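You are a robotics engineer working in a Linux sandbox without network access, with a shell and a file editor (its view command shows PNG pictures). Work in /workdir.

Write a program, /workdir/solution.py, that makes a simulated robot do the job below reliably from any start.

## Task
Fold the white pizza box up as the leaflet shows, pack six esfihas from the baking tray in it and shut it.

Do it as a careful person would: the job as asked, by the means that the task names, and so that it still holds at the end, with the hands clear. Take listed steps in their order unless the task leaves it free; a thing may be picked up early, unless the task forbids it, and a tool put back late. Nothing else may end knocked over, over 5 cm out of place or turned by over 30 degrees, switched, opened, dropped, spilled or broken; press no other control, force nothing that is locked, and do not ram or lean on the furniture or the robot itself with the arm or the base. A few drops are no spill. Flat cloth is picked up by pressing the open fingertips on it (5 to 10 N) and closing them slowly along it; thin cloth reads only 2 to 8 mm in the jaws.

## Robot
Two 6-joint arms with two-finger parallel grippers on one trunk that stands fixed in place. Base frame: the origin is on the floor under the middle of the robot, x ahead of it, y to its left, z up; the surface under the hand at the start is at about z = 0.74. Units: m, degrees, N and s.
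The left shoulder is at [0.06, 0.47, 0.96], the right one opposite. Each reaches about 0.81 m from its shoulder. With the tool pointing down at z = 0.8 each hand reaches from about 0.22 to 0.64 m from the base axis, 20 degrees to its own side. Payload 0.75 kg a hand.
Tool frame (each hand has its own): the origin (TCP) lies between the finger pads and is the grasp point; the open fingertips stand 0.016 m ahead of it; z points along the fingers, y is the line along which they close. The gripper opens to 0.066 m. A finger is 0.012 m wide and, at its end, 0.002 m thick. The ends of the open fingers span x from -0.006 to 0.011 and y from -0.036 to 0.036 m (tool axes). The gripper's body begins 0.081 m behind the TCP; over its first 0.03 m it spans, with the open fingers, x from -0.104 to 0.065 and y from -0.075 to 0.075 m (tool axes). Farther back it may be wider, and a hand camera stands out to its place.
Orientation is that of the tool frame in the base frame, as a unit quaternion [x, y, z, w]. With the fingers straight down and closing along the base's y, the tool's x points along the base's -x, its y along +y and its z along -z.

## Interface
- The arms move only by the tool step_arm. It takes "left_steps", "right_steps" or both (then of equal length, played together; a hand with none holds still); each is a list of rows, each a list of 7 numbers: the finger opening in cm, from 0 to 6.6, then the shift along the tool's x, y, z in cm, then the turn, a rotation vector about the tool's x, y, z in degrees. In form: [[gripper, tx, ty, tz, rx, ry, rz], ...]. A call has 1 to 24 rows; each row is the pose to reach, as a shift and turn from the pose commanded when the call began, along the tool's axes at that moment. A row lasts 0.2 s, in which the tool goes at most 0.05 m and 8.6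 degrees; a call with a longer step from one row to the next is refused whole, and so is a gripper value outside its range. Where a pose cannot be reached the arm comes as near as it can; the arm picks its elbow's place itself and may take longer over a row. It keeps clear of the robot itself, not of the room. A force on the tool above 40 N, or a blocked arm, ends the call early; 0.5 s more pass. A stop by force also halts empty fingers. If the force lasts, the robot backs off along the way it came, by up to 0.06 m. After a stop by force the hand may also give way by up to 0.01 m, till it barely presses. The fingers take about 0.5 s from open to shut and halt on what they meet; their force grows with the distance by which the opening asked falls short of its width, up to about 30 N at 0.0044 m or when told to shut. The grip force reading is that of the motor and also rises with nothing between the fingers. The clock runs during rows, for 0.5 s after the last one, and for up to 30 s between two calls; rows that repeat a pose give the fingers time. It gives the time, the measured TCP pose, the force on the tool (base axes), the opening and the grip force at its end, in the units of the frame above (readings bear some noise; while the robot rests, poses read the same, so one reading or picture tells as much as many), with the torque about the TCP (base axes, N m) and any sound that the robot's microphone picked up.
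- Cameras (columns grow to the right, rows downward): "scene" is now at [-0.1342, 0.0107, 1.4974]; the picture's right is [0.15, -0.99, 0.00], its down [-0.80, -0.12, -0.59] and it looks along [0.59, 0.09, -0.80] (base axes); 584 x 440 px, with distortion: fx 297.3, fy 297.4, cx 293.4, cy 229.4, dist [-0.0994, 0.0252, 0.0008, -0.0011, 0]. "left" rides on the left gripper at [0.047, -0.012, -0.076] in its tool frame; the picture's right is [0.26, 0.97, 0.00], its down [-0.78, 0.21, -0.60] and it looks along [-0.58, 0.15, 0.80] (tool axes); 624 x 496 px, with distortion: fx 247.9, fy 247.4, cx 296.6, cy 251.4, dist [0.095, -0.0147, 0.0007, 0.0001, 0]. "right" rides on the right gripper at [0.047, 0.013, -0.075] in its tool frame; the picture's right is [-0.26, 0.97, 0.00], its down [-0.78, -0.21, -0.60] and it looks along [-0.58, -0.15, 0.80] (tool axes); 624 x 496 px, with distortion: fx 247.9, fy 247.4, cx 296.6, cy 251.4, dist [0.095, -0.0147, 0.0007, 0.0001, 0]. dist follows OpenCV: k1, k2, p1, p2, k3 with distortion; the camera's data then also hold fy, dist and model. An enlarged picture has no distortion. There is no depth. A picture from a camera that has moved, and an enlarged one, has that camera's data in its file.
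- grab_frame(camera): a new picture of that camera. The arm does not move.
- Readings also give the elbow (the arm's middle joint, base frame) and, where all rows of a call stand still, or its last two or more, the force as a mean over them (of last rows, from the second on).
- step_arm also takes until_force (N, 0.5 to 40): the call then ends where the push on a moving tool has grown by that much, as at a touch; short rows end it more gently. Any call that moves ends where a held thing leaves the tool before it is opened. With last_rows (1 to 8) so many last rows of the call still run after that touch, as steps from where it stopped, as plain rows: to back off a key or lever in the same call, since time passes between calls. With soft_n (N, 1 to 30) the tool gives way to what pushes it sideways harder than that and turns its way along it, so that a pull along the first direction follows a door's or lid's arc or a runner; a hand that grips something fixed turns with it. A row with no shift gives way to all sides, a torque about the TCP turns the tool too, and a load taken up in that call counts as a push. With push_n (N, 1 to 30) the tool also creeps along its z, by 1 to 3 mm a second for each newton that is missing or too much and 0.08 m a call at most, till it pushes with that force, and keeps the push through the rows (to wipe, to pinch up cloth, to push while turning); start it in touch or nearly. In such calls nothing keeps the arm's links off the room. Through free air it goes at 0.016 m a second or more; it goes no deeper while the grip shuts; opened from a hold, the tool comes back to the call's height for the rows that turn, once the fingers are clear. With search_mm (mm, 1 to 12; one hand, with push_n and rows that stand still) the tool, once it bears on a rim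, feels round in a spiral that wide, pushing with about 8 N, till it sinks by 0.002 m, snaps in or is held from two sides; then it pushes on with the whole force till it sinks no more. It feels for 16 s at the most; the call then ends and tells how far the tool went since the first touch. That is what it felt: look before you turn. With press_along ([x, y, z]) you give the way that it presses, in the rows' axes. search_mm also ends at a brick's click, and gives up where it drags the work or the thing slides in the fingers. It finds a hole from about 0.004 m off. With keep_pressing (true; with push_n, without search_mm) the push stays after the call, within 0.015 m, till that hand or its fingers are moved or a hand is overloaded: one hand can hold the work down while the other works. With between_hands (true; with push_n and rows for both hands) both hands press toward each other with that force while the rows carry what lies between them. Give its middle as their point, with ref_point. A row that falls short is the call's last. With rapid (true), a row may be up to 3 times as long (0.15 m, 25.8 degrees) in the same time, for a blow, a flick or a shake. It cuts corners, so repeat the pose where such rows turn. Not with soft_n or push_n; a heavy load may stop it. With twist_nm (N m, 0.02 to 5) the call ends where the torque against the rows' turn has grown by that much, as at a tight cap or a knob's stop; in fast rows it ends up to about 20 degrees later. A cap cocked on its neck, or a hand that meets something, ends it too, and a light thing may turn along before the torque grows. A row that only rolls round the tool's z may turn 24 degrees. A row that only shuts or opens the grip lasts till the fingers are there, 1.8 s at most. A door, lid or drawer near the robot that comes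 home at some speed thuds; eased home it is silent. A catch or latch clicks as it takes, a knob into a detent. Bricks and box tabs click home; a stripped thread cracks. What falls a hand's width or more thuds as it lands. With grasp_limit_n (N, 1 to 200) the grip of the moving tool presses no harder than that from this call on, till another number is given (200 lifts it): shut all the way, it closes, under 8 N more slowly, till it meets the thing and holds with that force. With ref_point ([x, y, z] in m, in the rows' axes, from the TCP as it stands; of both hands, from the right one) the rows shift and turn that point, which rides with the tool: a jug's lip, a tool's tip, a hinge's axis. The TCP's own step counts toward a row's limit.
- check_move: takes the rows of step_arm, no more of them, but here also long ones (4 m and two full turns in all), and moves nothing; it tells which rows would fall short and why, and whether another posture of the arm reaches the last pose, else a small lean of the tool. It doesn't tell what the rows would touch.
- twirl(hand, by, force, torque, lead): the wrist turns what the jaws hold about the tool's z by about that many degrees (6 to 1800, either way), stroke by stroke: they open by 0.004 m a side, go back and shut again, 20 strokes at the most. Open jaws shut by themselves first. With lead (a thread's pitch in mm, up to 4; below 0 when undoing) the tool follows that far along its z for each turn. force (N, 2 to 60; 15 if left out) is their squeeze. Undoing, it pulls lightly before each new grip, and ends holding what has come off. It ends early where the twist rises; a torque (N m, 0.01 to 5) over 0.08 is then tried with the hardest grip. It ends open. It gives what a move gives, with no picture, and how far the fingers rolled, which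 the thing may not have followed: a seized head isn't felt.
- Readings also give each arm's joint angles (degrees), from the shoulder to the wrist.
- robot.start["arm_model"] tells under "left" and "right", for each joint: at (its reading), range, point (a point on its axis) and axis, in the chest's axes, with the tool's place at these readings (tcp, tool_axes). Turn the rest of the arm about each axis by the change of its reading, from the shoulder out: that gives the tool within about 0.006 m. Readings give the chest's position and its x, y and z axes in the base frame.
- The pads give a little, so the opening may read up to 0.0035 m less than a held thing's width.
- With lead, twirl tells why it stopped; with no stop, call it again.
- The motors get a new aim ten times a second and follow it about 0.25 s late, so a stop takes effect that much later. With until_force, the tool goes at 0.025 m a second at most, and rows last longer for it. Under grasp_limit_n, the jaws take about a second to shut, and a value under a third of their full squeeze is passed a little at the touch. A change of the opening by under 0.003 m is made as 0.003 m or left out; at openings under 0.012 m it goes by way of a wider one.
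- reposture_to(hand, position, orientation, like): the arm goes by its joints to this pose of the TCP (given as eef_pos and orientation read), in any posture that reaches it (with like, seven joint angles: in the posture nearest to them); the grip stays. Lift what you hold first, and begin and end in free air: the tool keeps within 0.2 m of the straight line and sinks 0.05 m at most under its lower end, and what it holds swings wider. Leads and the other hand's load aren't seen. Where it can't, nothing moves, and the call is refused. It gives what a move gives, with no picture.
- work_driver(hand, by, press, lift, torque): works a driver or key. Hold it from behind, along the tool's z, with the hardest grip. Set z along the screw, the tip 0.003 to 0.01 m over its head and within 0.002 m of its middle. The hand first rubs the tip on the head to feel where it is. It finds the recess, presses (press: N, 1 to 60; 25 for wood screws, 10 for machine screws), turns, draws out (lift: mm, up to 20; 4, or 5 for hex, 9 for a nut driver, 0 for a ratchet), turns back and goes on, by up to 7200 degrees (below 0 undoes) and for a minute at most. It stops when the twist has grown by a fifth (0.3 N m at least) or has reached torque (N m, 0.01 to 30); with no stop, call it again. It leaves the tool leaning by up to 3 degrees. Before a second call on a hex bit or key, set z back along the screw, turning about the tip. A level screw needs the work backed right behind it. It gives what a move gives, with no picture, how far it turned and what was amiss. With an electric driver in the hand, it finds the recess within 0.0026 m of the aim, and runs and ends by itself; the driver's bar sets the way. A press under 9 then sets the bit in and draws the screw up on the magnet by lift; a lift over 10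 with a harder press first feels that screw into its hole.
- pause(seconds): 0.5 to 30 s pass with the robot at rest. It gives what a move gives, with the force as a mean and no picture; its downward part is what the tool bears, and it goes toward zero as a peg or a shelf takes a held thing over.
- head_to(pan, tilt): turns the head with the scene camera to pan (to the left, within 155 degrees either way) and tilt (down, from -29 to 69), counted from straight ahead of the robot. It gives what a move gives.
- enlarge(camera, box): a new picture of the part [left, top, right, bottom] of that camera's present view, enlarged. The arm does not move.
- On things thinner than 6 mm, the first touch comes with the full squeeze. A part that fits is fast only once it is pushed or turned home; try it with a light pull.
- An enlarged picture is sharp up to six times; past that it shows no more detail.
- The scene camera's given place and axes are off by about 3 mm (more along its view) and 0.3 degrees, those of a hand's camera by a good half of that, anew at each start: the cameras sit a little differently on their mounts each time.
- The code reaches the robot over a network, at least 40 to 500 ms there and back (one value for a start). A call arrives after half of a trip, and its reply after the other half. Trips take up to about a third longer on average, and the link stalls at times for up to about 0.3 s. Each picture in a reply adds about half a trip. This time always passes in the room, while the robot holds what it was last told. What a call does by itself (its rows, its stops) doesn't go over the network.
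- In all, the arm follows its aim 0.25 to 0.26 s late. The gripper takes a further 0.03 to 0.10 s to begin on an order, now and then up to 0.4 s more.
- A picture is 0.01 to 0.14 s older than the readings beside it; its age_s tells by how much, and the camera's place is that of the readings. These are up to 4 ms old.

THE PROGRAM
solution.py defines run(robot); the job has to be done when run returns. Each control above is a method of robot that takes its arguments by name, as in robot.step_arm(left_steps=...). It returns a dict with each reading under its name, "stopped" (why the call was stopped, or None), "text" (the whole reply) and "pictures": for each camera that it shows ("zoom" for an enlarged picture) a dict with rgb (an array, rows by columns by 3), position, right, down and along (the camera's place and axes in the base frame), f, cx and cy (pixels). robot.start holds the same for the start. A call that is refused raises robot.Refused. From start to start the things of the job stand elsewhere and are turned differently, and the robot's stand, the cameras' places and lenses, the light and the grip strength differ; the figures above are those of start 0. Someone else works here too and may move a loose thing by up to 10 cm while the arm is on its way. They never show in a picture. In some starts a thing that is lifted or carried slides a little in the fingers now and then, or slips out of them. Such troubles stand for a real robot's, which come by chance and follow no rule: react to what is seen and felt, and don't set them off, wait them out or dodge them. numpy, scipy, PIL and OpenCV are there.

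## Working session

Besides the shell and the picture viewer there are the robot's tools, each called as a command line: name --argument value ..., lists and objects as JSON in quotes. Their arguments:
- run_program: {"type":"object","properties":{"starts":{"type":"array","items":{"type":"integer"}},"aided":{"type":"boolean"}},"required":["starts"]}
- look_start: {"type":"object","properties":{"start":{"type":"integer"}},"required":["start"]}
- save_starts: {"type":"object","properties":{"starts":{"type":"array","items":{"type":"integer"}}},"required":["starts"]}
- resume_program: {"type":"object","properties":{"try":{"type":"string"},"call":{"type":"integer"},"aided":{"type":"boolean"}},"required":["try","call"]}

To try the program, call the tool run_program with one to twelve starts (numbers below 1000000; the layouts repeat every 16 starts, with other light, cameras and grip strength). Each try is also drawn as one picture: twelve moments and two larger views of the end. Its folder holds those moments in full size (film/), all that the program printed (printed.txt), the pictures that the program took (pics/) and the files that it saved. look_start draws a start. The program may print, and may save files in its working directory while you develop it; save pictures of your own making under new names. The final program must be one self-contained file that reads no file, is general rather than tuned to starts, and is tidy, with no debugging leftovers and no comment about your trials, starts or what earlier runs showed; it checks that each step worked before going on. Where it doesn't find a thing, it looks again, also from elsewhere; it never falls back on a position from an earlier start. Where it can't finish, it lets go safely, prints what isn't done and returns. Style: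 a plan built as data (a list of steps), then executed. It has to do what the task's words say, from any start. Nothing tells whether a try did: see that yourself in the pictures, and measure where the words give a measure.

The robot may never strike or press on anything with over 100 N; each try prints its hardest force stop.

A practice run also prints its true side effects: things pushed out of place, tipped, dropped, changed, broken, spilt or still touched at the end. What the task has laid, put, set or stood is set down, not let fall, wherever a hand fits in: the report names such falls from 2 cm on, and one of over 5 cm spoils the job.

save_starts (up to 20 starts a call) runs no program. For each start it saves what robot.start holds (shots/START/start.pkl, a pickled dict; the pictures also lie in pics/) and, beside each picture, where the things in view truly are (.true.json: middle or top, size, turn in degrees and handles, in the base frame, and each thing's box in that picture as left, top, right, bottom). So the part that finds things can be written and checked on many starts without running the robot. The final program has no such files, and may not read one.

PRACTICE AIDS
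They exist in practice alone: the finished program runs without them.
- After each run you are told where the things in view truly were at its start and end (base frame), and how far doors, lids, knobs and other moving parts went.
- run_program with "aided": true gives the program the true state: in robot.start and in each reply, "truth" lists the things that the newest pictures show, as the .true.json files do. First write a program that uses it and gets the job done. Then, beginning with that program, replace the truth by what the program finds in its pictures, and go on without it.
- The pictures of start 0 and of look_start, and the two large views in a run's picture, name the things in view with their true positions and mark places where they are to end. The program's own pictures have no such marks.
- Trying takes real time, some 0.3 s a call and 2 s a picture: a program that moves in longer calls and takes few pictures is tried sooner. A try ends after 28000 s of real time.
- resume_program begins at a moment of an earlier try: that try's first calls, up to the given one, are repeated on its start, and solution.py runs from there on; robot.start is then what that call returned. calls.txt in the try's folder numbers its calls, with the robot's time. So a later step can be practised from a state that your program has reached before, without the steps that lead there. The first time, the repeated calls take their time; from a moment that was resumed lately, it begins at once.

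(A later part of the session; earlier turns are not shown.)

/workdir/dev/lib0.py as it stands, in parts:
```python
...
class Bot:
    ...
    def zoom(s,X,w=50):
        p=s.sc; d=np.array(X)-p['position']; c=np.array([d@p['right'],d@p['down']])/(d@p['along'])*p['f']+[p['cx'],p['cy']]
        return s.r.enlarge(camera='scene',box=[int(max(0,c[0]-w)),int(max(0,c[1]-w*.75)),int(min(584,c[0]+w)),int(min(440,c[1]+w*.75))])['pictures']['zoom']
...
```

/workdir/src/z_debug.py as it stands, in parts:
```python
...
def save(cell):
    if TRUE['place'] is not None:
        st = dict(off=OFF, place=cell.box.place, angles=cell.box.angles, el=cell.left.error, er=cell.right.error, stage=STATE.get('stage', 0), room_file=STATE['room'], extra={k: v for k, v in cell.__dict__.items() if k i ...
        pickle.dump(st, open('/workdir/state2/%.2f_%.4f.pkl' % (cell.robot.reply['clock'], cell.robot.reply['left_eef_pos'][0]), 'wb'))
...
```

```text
truly, at the start (base frame, m): white pizza box middle [0.367, 0.194, 0.741], turned 2.0 degrees; esfiha middle [0.345, -0.242, 0.753], turned -33.0 degrees; white pizza box inside top [0.367, 0.195, 0.743], turned 2.0 degrees; esfiha middle [0.335, -0.16, 0.753], turned -83.0 degrees; esfiha middle [0.426, -0.232, 0.753], turned 67.0 degrees; esfiha middle [0.498, -0.141, 0.753], turned 117.0 degrees; esfiha middle [0.508, -0.222, 0.753], turned 167.0 degrees; esfiha middle [0.416, -0.151, 0.753], turned 17.0 degrees; baking tray middle [0.421, -0.191, 0.744], turned -83.0 degrees; white pizza box left front ear middle [0.248, 0.059, 0.741], turned to 0.0 degrees (shut 90.0, open 0.0); white pizza box inner wall middle [0.373, 0.016, 0.741], turned to 0.0 degrees (shut 90.0, open 0.0); white pizza box wall top middle [0.372, 0.041, 0.741],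 turned to 0.0 degrees (shut 90.0, open 0.0); white pizza box front wall middle [0.371, 0.065, 0.741], turned to -0.0 degrees (shut 90.0, open 0.0); white pizza box left side middle [0.244, 0.189, 0.741], turned to 0.0 degrees (shut 90.0, open 0.0); white pizza box right front ear middle [0.494, 0.067, 0.741], turned to 0.0 degrees (shut 90.0, open 0.0); white pizza box right side middle [0.49, 0.198, 0.741], turned to 0.0 degrees (shut 90.0, open 0.0)
truly, at the end (base frame, m): white pizza box middle [0.343, 0.041, 0.741], turned -5.0 degrees; esfiha middle [0.382, 0.101, 0.752], turned 140.0 degrees; white pizza box inside top [0.344, 0.043, 0.743], turned -5.0 degrees; esfiha middle [0.305, 0.109, 0.752], turned 43.0 degrees; esfiha middle [0.386, 0.039, 0.752], turned -70.0 degrees; esfiha middle [0.309, 0.045, 0.752], turned -158.0 degrees; esfiha middle [0.37, -0.018, 0.752], turned 89.0 degrees; esfiha middle [0.294, -0.012, 0.752], turned -8.0 degrees
truly, parts that move: white pizza box left front ear turns from 90 (shut) to 0 (open) degrees: 0 at the start, -27.3 to 147.7 on the way, 89.6 at the end; white pizza box inner wall turns from 90 (shut) to 0 (open) degrees: 0 at the start, 0 to 109.5 on the way, 85.2 at the end; white pizza box wall top turns from 90 (shut) to 0 (open) degrees: 0 at the start, 0 to 98.1 on the way, 94 at the end; white pizza box front wall turns from 90 (shut) to 0 (open) degrees: -0 at the start, -0.9 to 95.5 on the way, 89.3 at the end; white pizza box left side turns from 90 (shut) to 0 (open) degrees: 0 at the start, -0.1 to 148.3 on the way, 89.6 at the end; white pizza box right front ear turns from 90 (shut) to 0 (open) degrees: 0 at the start, -9 to 142.6 on the way, 89.5 at the end; white pizza box right side turns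 from 90 (shut) to 0 (open) degrees: 0 at the start, -0.1 to 140.7 on the way, 89.6 at the end; white pizza box lid flap turns from 90 (shut) to 0 (open) degrees: 0 at the start, 0 to 105.5 on the way, 84.7 at the end
trying again: the esfiha has moved
the box is packed and shut

start 100: the program ran to its end; ended at 2124 s after 1089 calls; force stops 2, the hardest at 62 N; side effects: none; picture: runs/127_start100/film.png
truly, at the start (base frame, m): white pizza box middle [0.323, 0.258, 0.741], turned 1.0 degrees; esfiha middle [0.312, -0.054, 0.753], turned -141.0 degrees; white pizza box inside top [0.323, 0.26, 0.743], turned 1.0 degrees; esfiha middle [0.281, -0.215, 0.753], turned 59.0 degrees; esfiha middle [0.361, -0.231, 0.753], turned 9.0 degrees; esfiha middle [0.393, -0.07, 0.753], turned 169.0 degrees; esfiha middle [0.377, -0.15, 0.753], turned -91.0 degrees; esfiha middle [0.297, -0.134, 0.753], turned -41.0 degrees; white pizza box front wall middle [0.325, 0.13, 0.741], turned to -0.0 degrees (shut 90.0, open 0.0); white pizza box wall top middle [0.325, 0.105, 0.741], turned to 0.0 degrees (shut 90.0, open 0.0); white pizza box inner wall middle [0.325, 0.08, 0.741], turned to 0.0 degrees (shut 90.0, open 0.0); white pizza box right front ear middle [0.448, 0.129, 0.741], turned to 0.0 degrees (shut 90.0, open 0.0); white pizza box left front ear middle [0.202, 0.126, 0.741], turned to 0.0 degrees (shut 90.0, open 0.0); white pizza box right side middle [0.446, 0.26, 0.741], turned to 0.0 degrees (shut 90.0, open 0.0); white pizza box left side middle [0.2, 0.256, 0.741], turned to 0.0 degrees (shut 90.0, open 0.0); baking tray middle [0.337, -0.142, 0.744], turned 169.0 degrees
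truly, at the end (base frame, m): white pizza box middle [0.373, 0.131, 0.741], turned -10.0 degrees; esfiha middle [0.418, 0.193, 0.752], turned -172.0 degrees; white pizza box inside top [0.374, 0.133, 0.743], turned -10.0 degrees; esfiha middle [0.341, 0.202, 0.752], turned 132.0 degrees; esfiha middle [0.419, 0.136, 0.752], turned -70.0 degrees; esfiha middle [0.345, 0.144, 0.752], turned -76.0 degrees; esfiha middle [0.396, 0.074, 0.752], turned 68.0 degrees; esfiha middle [0.321, 0.079, 0.752], turned 36.0 degrees
truly, parts that move: white pizza box front wall turns from 90 (shut) to 0 (open) degrees: -0 at the start, -0 to 95.2 on the way, 89.4 at the end; white pizza box wall top turns from 90 (shut) to 0 (open) degrees: 0 at the start, 0 to 97.5 on the way, 94 at the end; white pizza box inner wall turns from 90 (shut) to 0 (open) degrees: 0 at the start, -0.1 to 109.9 on the way, 85.1 at the end; white pizza box right front ear turns from 90 (shut) to 0 (open) degrees: 0 at the start, -25.1 to 142.4 on the way, 89.6 at the end; white pizza box left front ear turns from 90 (shut) to 0 (open) degrees: 0 at the start, -27.1 to 144.1 on the way, 89.5 at the end; white pizza box right side turns from 90 (shut) to 0 (open) degrees: 0 at the start, -0.1 to 147.7 on the way, 91.5 at the end; white pizza box left side turns from 90 (shut) to 0 (open) degrees: 0 at the start, -0.1 to 148.5 on the way, 90 at the end; white pizza box back wall turns from 90 (shut) to 0 (open) degrees: -0 at the start, -0.7 to 90.6 on the way, 87.2 at the end
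trying again: stopped in row 8 (left hand): the force on the tool passed its limit at 55 N (the readings are from after the stop); the commanded pose is now the measured one
trying again: stopped in row 8 (left hand): the force on the tool passed its limit at 62 N (the readings are from after the stop); the commanded pose is now the measured one
the box is packed and shut

start 101: the program ran to its end; ended at 1918 s after 1261 calls; force stops 1, the hardest at 41 N; side effects: none; picture: runs/127_start101/film.png
truly, at the start (base frame, m): white pizza box middle [0.481, 0.239, 0.741], turned -4.0 degrees; esfiha middle [0.495, -0.109, 0.753], turned -127.0 degrees; white pizza box inside top [0.481, 0.241, 0.743], turned -4.0 degrees; esfiha middle [0.576, -0.273, 0.753], turned 123.0 degrees; esfiha middle [0.511, -0.224, 0.753], turned 23.0 degrees; esfiha middle [0.446, -0.174, 0.753], turned -77.0 degrees; esfiha middle [0.56, -0.158, 0.753], turned -27.0 degrees; esfiha middle [0.626, -0.208, 0.753], turned 73.0 degrees; white pizza box left front ear middle [0.35, 0.117, 0.741], turned to 0.0 degrees (shut 90.0, open 0.0); baking tray middle [0.536, -0.191, 0.744], turned -127.0 degrees; white pizza box wall top middle [0.471, 0.087, 0.741], turned to 0.0 degrees (shut 90.0, open 0.0); white pizza box front wall middle [0.473, 0.111, 0.741], turned to -0.0 degrees (shut 90.0, open 0.0); white pizza box inner wall middle [0.469, 0.062, 0.741], turned to 0.0 degrees (shut 90.0, open 0.0); white pizza box left side middle [0.358, 0.247, 0.741], turned to 0.0 degrees (shut 90.0, open 0.0); white pizza box right front ear middle [0.595, 0.102, 0.741], turned to 0.0 degrees (shut 90.0, open 0.0); white pizza box left back ear middle [0.366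, 0.375, 0.741], turned to 0.0 degrees (shut 90.0, open 0.0)
truly, at the end (base frame, m): white pizza box middle [0.38, 0.063, 0.741], turned -15.0 degrees; esfiha middle [0.429, 0.117, 0.752], turned -110.0 degrees; white pizza box inside top [0.38, 0.065, 0.743], turned -15.0 degrees; esfiha middle [0.355, 0.136, 0.752], turned -3.0 degrees; esfiha middle [0.425, 0.053, 0.752], turned -59.0 degrees; esfiha middle [0.351, 0.073, 0.752], turned 112.0 degrees; esfiha middle [0.398, -0.002, 0.752], turned 50.0 degrees; esfiha middle [0.324, 0.018, 0.752], turned 165.0 degrees
truly, parts that move: white pizza box left front ear turns from 90 (shut) to 0 (open) degrees: 0 at the start, -22.9 to 146.9 on the way, 89.6 at the end; white pizza box wall top turns from 90 (shut) to 0 (open) degrees: 0 at the start, -0.1 to 97.9 on the way, 93.9 at the end; white pizza box front wall turns from 90 (shut) to 0 (open) degrees: -0 at the start, -0.1 to 94 on the way, 89.3 at the end; white pizza box inner wall turns from 90 (shut) to 0 (open) degrees: 0 at the start, 0 to 109.7 on the way, 85.3 at the end; white pizza box left side turns from 90 (shut) to 0 (open) degrees: 0 at the start, -0.6 to 147.2 on the way, 90.9 at the end; white pizza box right front ear turns from 90 (shut) to 0 (open) degrees: 0 at the start, -14.4 to 143 on the way, 89.5 at the end; white pizza box left back ear turns from 90 (shut) to 0 (open) degrees: 0 at the start, -24.1 to 155 on the way, 89.4 at the end; white pizza box right side turns from 90 (shut) to 0 (open) degrees: 0 at the start, -0.1 to 142.8 on the way, 89.8 at the end
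trying again: stopped in row 1 (left hand): the force on the tool passed its limit at 41 N (the readings are from after the stop); the commanded pose is now the measured one
trying again: something is in the way
the box is packed and shut

start 102: the program ran to its end; ended at 1928 s after 1023 calls; force stops 0; side effects: none; picture: runs/127_start102/film.png
truly, at the start (base frame, m): white pizza box middle [0.412, 0.142, 0.741], turned 1.0 degrees; esfiha middle [0.474, -0.345, 0.753], turned 1.0 degrees; white pizza box inside top [0.412, 0.144, 0.743], turned 1.0 degrees; esfiha middle [0.397, -0.317, 0.753], turned 51.0 degrees; esfiha middle [0.502, -0.268, 0.753], turned -99.0 degrees; esfiha middle [0.452, -0.163, 0.753], turned -149.0 degrees; esfiha middle [0.424, -0.24, 0.753], turned -49.0 degrees; esfiha middle [0.529, -0.19, 0.753], turned 161.0 degrees; baking tray middle [0.463, -0.254, 0.744], turned 161.0 degrees; white pizza box front wall middle [0.415, 0.014, 0.741], turned to -0.0 degrees (shut 90.0, open 0.0); white pizza box left front ear middle [0.292, 0.01, 0.741], turned to 0.0 degrees (shut 90.0, open 0.0); white pizza box wall top middle [0.416, -0.011, 0.741], turned to 0.0 degrees (shut 90.0, open 0.0); white pizza box left side middle [0.289, 0.14, 0.741], turned to 0.0 degrees (shut 90.0, open 0.0); white pizza box inner wall middle [0.416, -0.035, 0.741], turned to 0.0 degrees (shut 90.0, open 0.0); white pizza box right front ear middle [0.538, 0.015, 0.741], turned to 0.0 degrees (shut 90.0, open 0.0); white pizza box right side middle [0.536, 0.145, 0.741], turned to 0.0 degrees (shut 90.0, open 0.0)
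truly, at the end (base frame, m): white pizza box middle [0.339, 0.039, 0.741], turned -7.0 degrees; esfiha middle [0.381, 0.097, 0.752], turned -128.0 degrees; white pizza box inside top [0.339, 0.04, 0.743], turned -7.0 degrees; esfiha middle [0.304, 0.108, 0.752], turned -165.0 degrees; esfiha middle [0.385, 0.038, 0.752], turned -26.0 degrees; esfiha middle [0.307, 0.043, 0.752], turned -61.0 degrees; esfiha middle [0.366, -0.022, 0.752], turned 82.0 degrees; esfiha middle [0.288, -0.016, 0.752], turned 47.0 degrees
truly, parts that move: white pizza box front wall turns from 90 (shut) to 0 (open) degrees: -0 at the start, -0 to 94.9 on the way, 89.3 at the end; white pizza box left front ear turns from 90 (shut) to 0 (open) degrees: 0 at the start, -25.2 to 145.6 on the way, 89.5 at the end; white pizza box wall top turns from 90 (shut) to 0 (open) degrees: 0 at the start, 0 to 97.7 on the way, 93.8 at the end; white pizza box left side turns from 90 (shut) to 0 (open) degrees: 0 at the start, -0.1 to 147.7 on the way, 89.7 at the end; white pizza box inner wall turns from 90 (shut) to 0 (open) degrees: 0 at the start, 0 to 109.8 on the way, 85.4 at the end; white pizza box right front ear turns from 90 (shut) to 0 (open) degrees: 0 at the start, -11.2 to 142.1 on the way, 89.6 at the end; white pizza box right side turns from 90 (shut) to 0 (open) degrees: 0 at the start, -0.1 to 142.2 on the way, 89.8 at the end; white pizza box left back ear turns from 90 (shut) to 0 (open) degrees: 0 at the start, -26.1 to 156.1 on the way, 89.3 at the end
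the box is packed and shut

start 103: the program ran to its end; ended at 1702 s after 1127 calls; force stops 0; side effects: none; picture: runs/127_start103/film.png
truly, at the start (base frame, m): white pizza box middle [0.38, 0.38, 0.741], turned -2.0 degrees; esfiha middle [0.404, -0.109, 0.753], turned 115.0 degrees; white pizza box inside top [0.38, 0.382, 0.743], turned -2.0 degrees; esfiha middle [0.452, -0.042, 0.753], turned -145.0 degrees; esfiha middle [0.29, -0.128, 0.753], turned -35.0 degrees; esfiha middle [0.385, 0.005, 0.753], turned 165.0 degrees; esfiha middle [0.337, -0.062, 0.753], turned 65.0 degrees; esfiha middle [0.357, -0.176, 0.753], turned 15.0 degrees; baking tray middle [0.371, -0.085, 0.744], turned -35.0 degrees; white pizza box inner wall middle [0.372, 0.203, 0.741], turned to 0.0 degrees (shut 90.0, open 0.0); white pizza box wall top middle [0.373, 0.227, 0.741], turned to 0.0 degrees (shut 90.0, open 0.0); white pizza box front wall middle [0.374, 0.252, 0.741], turned to -0.0 degrees (shut 90.0, open 0.0); white pizza box left front ear middle [0.251, 0.255, 0.741], turned to 0.0 degrees (shut 90.0, open 0.0); white pizza box right front ear middle [0.497, 0.245, 0.741], turned to 0.0 degrees (shut 90.0, open 0.0); white pizza box left side middle [0.256, 0.385, 0.741], turned to 0.0 degrees (shut 90.0, open 0.0); white pizza box right side middle [0.503, 0.375, 0.741], turned to 0.0 degrees (shut 90.0, open 0.0)
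truly, at the end (base frame, m): white pizza box middle [0.343, 0.184, 0.741], turned -7.0 degrees; esfiha middle [0.385, 0.246, 0.752], turned 126.0 degrees; white pizza box inside top [0.344, 0.186, 0.743], turned -7.0 degrees; esfiha middle [0.308, 0.26, 0.752], turned 34.0 degrees; esfiha middle [0.391, 0.189, 0.752], turned 175.0 degrees; esfiha middle [0.313, 0.201, 0.752], turned -60.0 degrees; esfiha middle [0.371, 0.126, 0.752], turned 135.0 degrees; esfiha middle [0.293, 0.135, 0.752], turned 40.0 degrees; white pizza box back wall middle [0.356, 0.291, 0.763], turned to 87.2 degrees (shut 90.0, open 0.0); white pizza box left back ear middle [0.278, 0.296, 0.763], turned to 89.3 degrees (shut 90.0, open 0.0)
truly, parts that move: white pizza box inner wall turns from 90 (shut) to 0 (open) degrees: 0 at the start, 0 to 109.6 on the way, 87.5 at the end; white pizza box wall top turns from 90 (shut) to 0 (open) degrees: 0 at the start, -0.1 to 98.1 on the way, 91.6 at the end; white pizza box front wall turns from 90 (shut) to 0 (open) degrees: -0 at the start, -1.1 to 94 on the way, 89.3 at the end; white pizza box left front ear turns from 90 (shut) to 0 (open) degrees: 0 at the start, -22.1 to 147.6 on the way, 89.5 at the end; white pizza box right front ear turns from 90 (shut) to 0 (open) degrees: 0 at the start, -17.6 to 140.2 on the way, 89.5 at the end; white pizza box left side turns from 90 (shut) to 0 (open) degrees: 0 at the start, -0.1 to 146.3 on the way, 89.5 at the end; white pizza box right side turns from 90 (shut) to 0 (open) degrees: 0 at the start, -0.1 to 144 on the way, 89.5 at the end; white pizza box back wall turns from 90 (shut) to 0 (open) degrees: -0 at the start, -0.4 to 90.6 on the way, 87.2 at the end
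trying again: the box has moved
the box is packed and shut

start 104: the program ran to its end; ended at 1699 s after 1124 calls; force stops 1, the hardest at 40 N; side effects: none; picture: runs/127_start104/film.png
truly, at the start (base frame, m): white pizza box middle [0.404, 0.293, 0.741], turned 18.0 degrees; esfiha middle [0.492, -0.043, 0.753], turned 133.0 degrees; white pizza box inside top [0.403, 0.294, 0.743], turned 18.0 degrees; esfiha middle [0.524, -0.119, 0.753], turned -177.0 degrees; esfiha middle [0.448, -0.151, 0.753], turned 83.0 degrees; esfiha middle [0.341, -0.107, 0.753], turned -67.0 degrees; esfiha middle [0.417, -0.075, 0.753], turned 33.0 degrees; esfiha middle [0.373, -0.182, 0.753], turned -17.0 degrees; baking tray middle [0.433, -0.113, 0.744], turned -67.0 degrees; white pizza box left front ear middle [0.328, 0.13, 0.741], turned to 0.0 degrees (shut 90.0, open 0.0); white pizza box inner wall middle [0.46, 0.124, 0.741], turned to 0.0 degrees (shut 90.0, open 0.0); white pizza box left side middle [0.287, 0.254, 0.741], turned to 0.0 degrees (shut 90.0, open 0.0); white pizza box wall top middle [0.452, 0.147, 0.741], turned to 0.0 degrees (shut 90.0, open 0.0); white pizza box front wall middle [0.444, 0.171, 0.741], turned to -0.0 degrees (shut 90.0, open 0.0); white pizza box left back ear middle [0.247, 0.375, 0.741], turned to 0.0 degrees (shut 90.0, open 0.0)
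truly, at the end (base frame, m): white pizza box middle [0.382, 0.135, 0.741], turned -9.0 degrees; esfiha middle [0.427, 0.193, 0.752], turned -97.0 degrees; white pizza box inside top [0.383, 0.137, 0.743], turned -9.0 degrees; esfiha middle [0.348, 0.205, 0.752], turned -4.0 degrees; esfiha middle [0.428, 0.135, 0.752], turned 148.0 degrees; esfiha middle [0.351, 0.147, 0.752], turned -155.0 degrees; esfiha middle [0.406, 0.078, 0.752], turned 102.0 degrees; esfiha middle [0.329, 0.085, 0.752], turned 6.0 degrees
truly, parts that move: white pizza box left front ear turns from 90 (shut) to 0 (open) degrees: 0 at the start, -17.4 to 147.1 on the way, 89.6 at the end; white pizza box inner wall turns from 90 (shut) to 0 (open) degrees: 0 at the start, 0 to 110 on the way, 85.3 at the end; white pizza box left side turns from 90 (shut) to 0 (open) degrees: 0 at the start, -0.1 to 144.4 on the way, 90.5 at the end; white pizza box wall top turns from 90 (shut) to 0 (open) degrees: 0 at the start, 0 to 97.7 on the way, 93.9 at the end; white pizza box front wall turns from 90 (shut) to 0 (open) degrees: -0 at the start, -0.1 to 91.2 on the way, 89.3 at the end; white pizza box left back ear turns from 90 (shut) to 0 (open) degrees: 0 at the start, -16.7 to 155.3 on the way, 89.4 at the end; white pizza box lid turns from 90 (shut) to 0 (open) degrees: 0 at the start, -2.7 to 94.7 on the way, 94.7 at the end; white pizza box right lid wing turns from 90 (shut) to 0 (open) degrees: 0 at the start, 0 to 172 on the way, 90 at the end
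trying again: stopped in row 4 (left hand): the force on the tool passed its limit at 40 N (the readings are from after the stop); the commanded pose is now the measured one
the box is packed and shut

start 105: the program ran to its end; ended at 1659 s after 1022 calls; force stops 0; side effects: none; picture: runs/127_start105/film.png
truly, at the start (base frame, m): white pizza box middle [0.346, 0.139, 0.741], turned 24.0 degrees; esfiha middle [0.461, -0.22, 0.753], turned -56.0 degrees; white pizza box inside top [0.345, 0.14, 0.743], turned 24.0 degrees; esfiha middle [0.522, -0.121, 0.753], turned -106.0 degrees; esfiha middle [0.541, -0.201, 0.753], turned -156.0 degrees; esfiha middle [0.621, -0.182, 0.753], turned 104.0 degrees; esfiha middle [0.442, -0.141, 0.753], turned -6.0 degrees; esfiha middle [0.601, -0.102, 0.753], turned 154.0 degrees; white pizza box front wall middle [0.399, 0.022, 0.741], turned to -0.0 degrees (shut 90.0, open 0.0); white pizza box wall top middle [0.409, -0.001, 0.741], turned to 0.0 degrees (shut 90.0, open 0.0); white pizza box left side middle [0.234, 0.088, 0.741], turned to 0.0 degrees (shut 90.0, open 0.0); white pizza box left front ear middle [0.287, -0.03, 0.741], turned to 0.0 degrees (shut 90.0, open 0.0); white pizza box inner wall middle [0.419, -0.023, 0.741], turned to 0.0 degrees (shut 90.0, open 0.0); white pizza box right side middle [0.458, 0.189, 0.741], turned to 0.0 degrees (shut 90.0, open 0.0); white pizza box right front ear middle [0.512, 0.07, 0.741], turned to 0.0 degrees (shut 90.0, open 0.0); white pizza box back wall middle [0.294, 0.256, 0.741], turned to -0.0 degrees (shut 90.0, open 0.0)
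truly, at the end (base frame, m): white pizza box middle [0.337, 0.036, 0.741], turned -5.0 degrees; esfiha middle [0.375, 0.1, 0.752], turned -179.0 degrees; white pizza box inside top [0.337, 0.038, 0.743], turned -5.0 degrees; esfiha middle [0.299, 0.107, 0.752], turned -76.0 degrees; esfiha middle [0.379, 0.037, 0.752], turned 9.0 degrees; esfiha middle [0.304, 0.042, 0.752], turned 142.0 degrees; esfiha middle [0.363, -0.024, 0.752], turned -128.0 degrees; esfiha middle [0.286, -0.016, 0.752], turned -24.0 degrees
truly, parts that move: white pizza box front wall turns from 90 (shut) to 0 (open) degrees: -0 at the start, -0.3 to 96.6 on the way, 89.3 at the end; white pizza box wall top turns from 90 (shut) to 0 (open) degrees: 0 at the start, 0 to 97.9 on the way, 93.4 at the end; white pizza box left side turns from 90 (shut) to 0 (open) degrees: 0 at the start, -0.1 to 144.2 on the way, 89.7 at the end; white pizza box left front ear turns from 90 (shut) to 0 (open) degrees: 0 at the start, -15.3 to 146.7 on the way, 89.6 at the end; white pizza box inner wall turns from 90 (shut) to 0 (open) degrees: 0 at the start, 0 to 110 on the way, 85.8 at the end; white pizza box right side turns from 90 (shut) to 0 (open) degrees: 0 at the start, -0.1 to 143.7 on the way, 90.8 at the end; white pizza box right front ear turns from 90 (shut) to 0 (open) degrees: 0 at the start, -14.8 to 141.7 on the way, 89.6 at the end; white pizza box back wall turns from 90 (shut) to 0 (open) degrees: -0 at the start, -0.2 to 90.6 on the way, 87.2 at the end
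the box is packed and shut

start 106: the program ran to its end; ended at 1825 s after 1090 calls; force stops 1, the hardest at 40 N; side effects: none; picture: runs/127_start106/film.png
truly, at the start (base frame, m): white pizza box middle [0.441, 0.244, 0.741], turned 13.0 degrees; esfiha middle [0.54, -0.136, 0.753], turned -135.0 degrees; white pizza box inside top [0.441, 0.246, 0.743], turned 13.0 degrees; esfiha middle [0.431, -0.175, 0.753], turned 75.0 degrees; esfiha middle [0.47, -0.284, 0.753], turned 25.0 degrees; esfiha middle [0.396, -0.249, 0.753], turned -25.0 degrees; esfiha middle [0.505, -0.21, 0.753], turned 125.0 degrees; esfiha middle [0.466, -0.101, 0.753], turned 175.0 degrees; white pizza box left front ear middle [0.352, 0.089, 0.741], turned to 0.0 degrees (shut 90.0, open 0.0); baking tray middle [0.468, -0.193, 0.744], turned -25.0 degrees; white pizza box left side middle [0.321, 0.216, 0.741], turned to 0.0 degrees (shut 90.0, open 0.0); white pizza box front wall middle [0.471, 0.12, 0.741], turned to -0.0 degrees (shut 90.0, open 0.0); white pizza box wall top middle [0.477, 0.095, 0.741], turned to 0.0 degrees (shut 90.0, open 0.0); white pizza box inner wall middle [0.482, 0.072, 0.741], turned to 0.0 degrees (shut 90.0, open 0.0); white pizza box left back ear middle [0.292, 0.34, 0.741], turned to 0.0 degrees (shut 90.0, open 0.0); white pizza box back wall middle [0.411, 0.369, 0.741], turned to -0.0 degrees (shut 90.0, open 0.0)
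truly, at the end (base frame, m): white pizza box middle [0.362, 0.073, 0.741], turned -10.0 degrees; esfiha middle [0.406, 0.129, 0.752], turned -170.0 degrees; white pizza box inside top [0.362, 0.075, 0.743], turned -10.0 degrees; esfiha middle [0.328, 0.144, 0.752], turned -112.0 degrees; esfiha middle [0.409, 0.066, 0.752], turned 94.0 degrees; esfiha middle [0.333, 0.081, 0.752], turned 159.0 degrees; esfiha middle [0.386, 0.008, 0.752], turned -2.0 degrees; esfiha middle [0.311, 0.024, 0.752], turned 63.0 degrees
truly, parts that move: white pizza box left front ear turns from 90 (shut) to 0 (open) degrees: 0 at the start, -20.8 to 146.9 on the way, 89.5 at the end; white pizza box left side turns from 90 (shut) to 0 (open) degrees: 0 at the start, -0.1 to 146.3 on the way, 89.7 at the end; white pizza box front wall turns from 90 (shut) to 0 (open) degrees: -0 at the start, -0.9 to 96.3 on the way, 89.3 at the end; white pizza box wall top turns from 90 (shut) to 0 (open) degrees: 0 at the start, 0 to 97.6 on the way, 93.9 at the end; white pizza box inner wall turns from 90 (shut) to 0 (open) degrees: 0 at the start, 0 to 109.6 on the way, 85.3 at the end; white pizza box left back ear turns from 90 (shut) to 0 (open) degrees: 0 at the start, -20.4 to 155.2 on the way, 89.3 at the end; white pizza box back wall turns from 90 (shut) to 0 (open) degrees: -0 at the start, -0.7 to 90.6 on the way, 87.2 at the end; white pizza box right front ear turns from 90 (shut) to 0 (open) degrees: 0 at the start, -12.8 to 143 on the way, 89.5 at the end
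trying again: stopped in row 4 (left hand): the force on the tool passed its limit at 40 N (the readings are from after the stop); the commanded pose is now the measured one
the box is packed and shut

start 107: the program ran to its end; ended at 1655 s after 1047 calls; force stops 0; side effects: none; picture: runs/127_start107/film.png
truly, at the start (base frame, m): white pizza box middle [0.372, 0.282, 0.741], turned 9.0 degrees; esfiha middle [0.408, -0.184, 0.753], turned 60.0 degrees; white pizza box inside top [0.372, 0.284, 0.743], turned 9.0 degrees; esfiha middle [0.379, -0.022, 0.753], turned -100.0 degrees; esfiha middle [0.327, -0.198, 0.753], turned 10.0 degrees; esfiha middle [0.313, -0.117, 0.753], turned 110.0 degrees; esfiha middle [0.299, -0.037, 0.753], turned -150.0 degrees; esfiha middle [0.394, -0.103, 0.753], turned 160.0 degrees; baking tray middle [0.353, -0.11, 0.744], turned 10.0 degrees; white pizza box left front ear middle [0.271, 0.134, 0.741], turned to 0.0 degrees (shut 90.0, open 0.0); white pizza box front wall middle [0.392, 0.155, 0.741], turned to -0.0 degrees (shut 90.0, open 0.0); white pizza box wall top middle [0.396, 0.131, 0.741], turned to 0.0 degrees (shut 90.0, open 0.0); white pizza box inner wall middle [0.4, 0.106, 0.741], turned to 0.0 degrees (shut 90.0, open 0.0); white pizza box left side middle [0.251, 0.263, 0.741], turned to 0.0 degrees (shut 90.0, open 0.0); white pizza box right front ear middle [0.514, 0.172, 0.741], turned to 0.0 degrees (shut 90.0, open 0.0); white pizza box right side middle [0.494, 0.301, 0.741], turned to 0.0 degrees (shut 90.0, open 0.0)
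truly, at the end (base frame, m): white pizza box middle [0.351, 0.152, 0.741], turned 0.0 degrees; esfiha middle [0.385, 0.219, 0.752], turned -128.0 degrees; white pizza box inside top [0.351, 0.153, 0.743], turned 0.0 degrees; esfiha middle [0.309, 0.215, 0.752], turned -170.0 degrees; esfiha middle [0.399, 0.161, 0.752], turned 135.0 degrees; esfiha middle [0.322, 0.158, 0.752], turned 92.0 degrees; esfiha middle [0.382, 0.101, 0.752], turned 82.0 degrees; esfiha middle [0.307, 0.099, 0.752], turned 32.0 degrees
truly, parts that move: white pizza box left front ear turns from 90 (shut) to 0 (open) degrees: 0 at the start, -22.4 to 146.2 on the way, 89.5 at the end; white pizza box front wall turns from 90 (shut) to 0 (open) degrees: -0 at the start, -1 to 95.1 on the way, 89.3 at the end; white pizza box wall top turns from 90 (shut) to 0 (open) degrees: 0 at the start, -0.1 to 97.7 on the way, 94.1 at the end; white pizza box inner wall turns from 90 (shut) to 0 (open) degrees: 0 at the start, 0 to 110 on the way, 85 at the end; white pizza box left side turns from 90 (shut) to 0 (open) degrees: 0 at the start, -0.1 to 146.5 on the way, 89.7 at the end; white pizza box right front ear turns from 90 (shut) to 0 (open) degrees: 0 at the start, -15.2 to 143.9 on the way, 89.6 at the end; white pizza box right side turns from 90 (shut) to 0 (open) degrees: 0 at the start, -0.1 to 143.5 on the way, 89.6 at the end; white pizza box lid turns from 90 (shut) to 0 (open) degrees: 0 at the start, -2.6 to 94.7 on the way, 94.7 at the end
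the box is packed and shut
```

```bash
cd /workdir
ls runs/127_start96/film; python -c "
from PIL import Image
print(Image.open('runs/127_start96/film.png').size)
import glob
for f in sorted(glob.glob('runs/127_start96/film/*'))[-3:]: print(f, Image.open(f).size if f.endswith('png') else '')"; tail -5 runs/127_start96/calls.txt; ls runs/127_start96/pics/*.png | sort -t/ -k4 -n | tail -3
```

```text
00_0s.png
01_42s.png
02_99s.png
03_191s.png
04_299s.png
05_463s.png
06_676s.png
07_836s.png
08_1029s.png
09_1300s.png
10_1459s.png
11_1607s.png
(1280, 1000)
runs/127_start96/film/09_1300s.png (640, 400)
runs/127_start96/film/10_1459s.png (640, 400)
runs/127_start96/film/11_1607s.png (640, 400)
1034 1604.0 s step_arm
1035 1606.0 s reposture_to
1036 1607.0 s head_to
1037 1607.1 s grab_frame
1038 1607.2 s enlarge
runs/127_start96/pics/1062_right.png
runs/127_start96/pics/1099_scene.png
runs/127_start96/pics/1100_zoom.png
```

View /workdir/runs/127_start97/film.png

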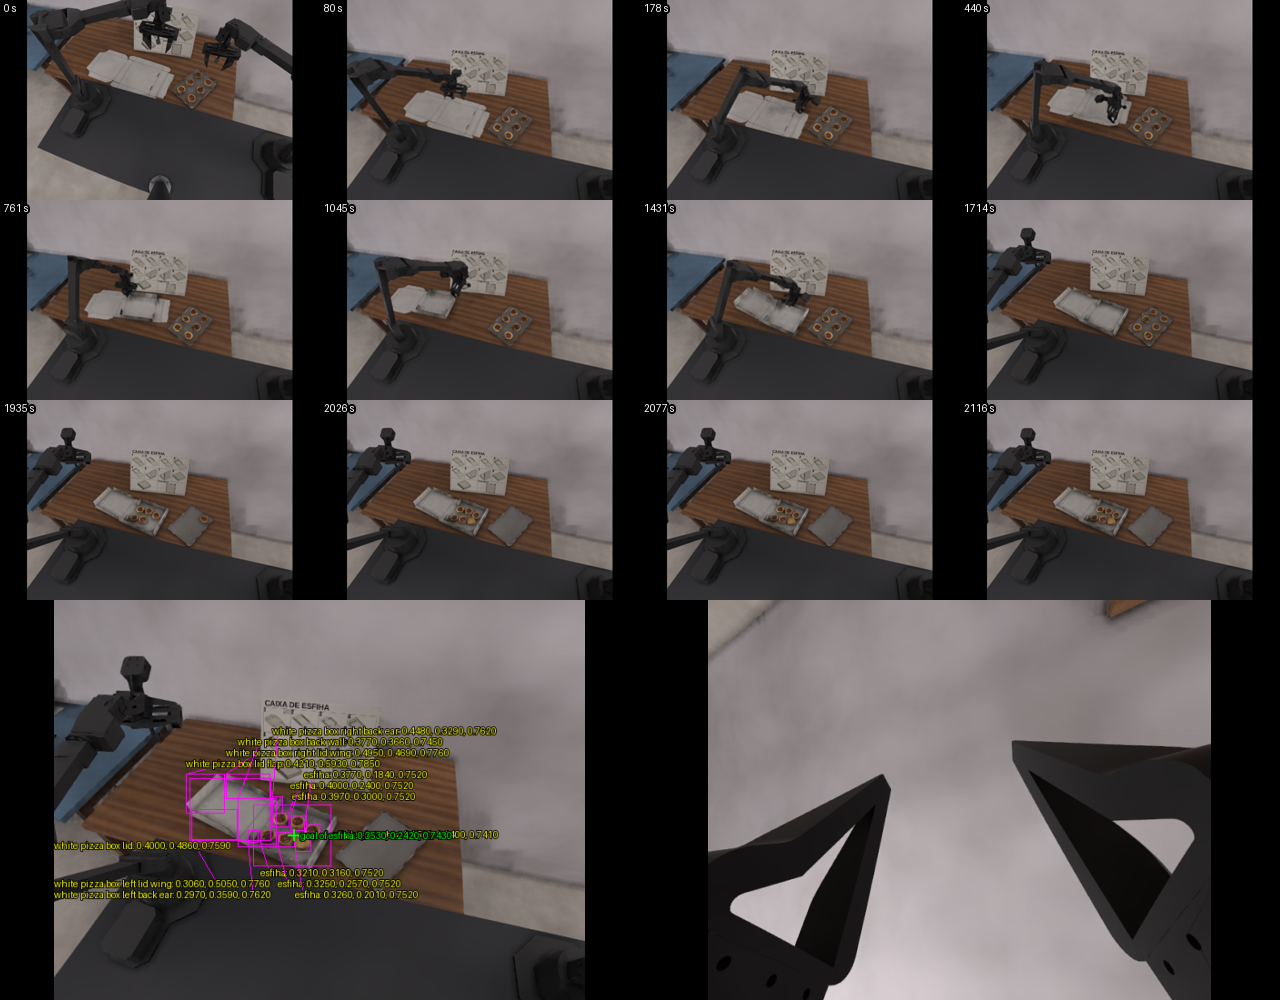

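```bash
cd /workdir; python - <<'E'
from PIL import Image, ImageDraw
import glob
num=lambda f:int(f.split('/')[-1].split('_')[0])
W=Image.new('RGB',(480*4,380*3))
for i,n in enumerate(range(96,108)):
    fs=sorted(glob.glob('runs/127_start%d/pics/*zoom.png'%n),key=num); f=fs[-2] if n==97 else fs[-1]
    m=Image.open(f).convert('RGB'); m.thumbnail((480,380)); ImageDraw.Draw(m).text((5,5),str(n),fill=(255,255,0)); W.paste(m,((i%4)*480,(i//4)*380))
W.save('/tmp/a.png')
E
```

```text
(no output)
```

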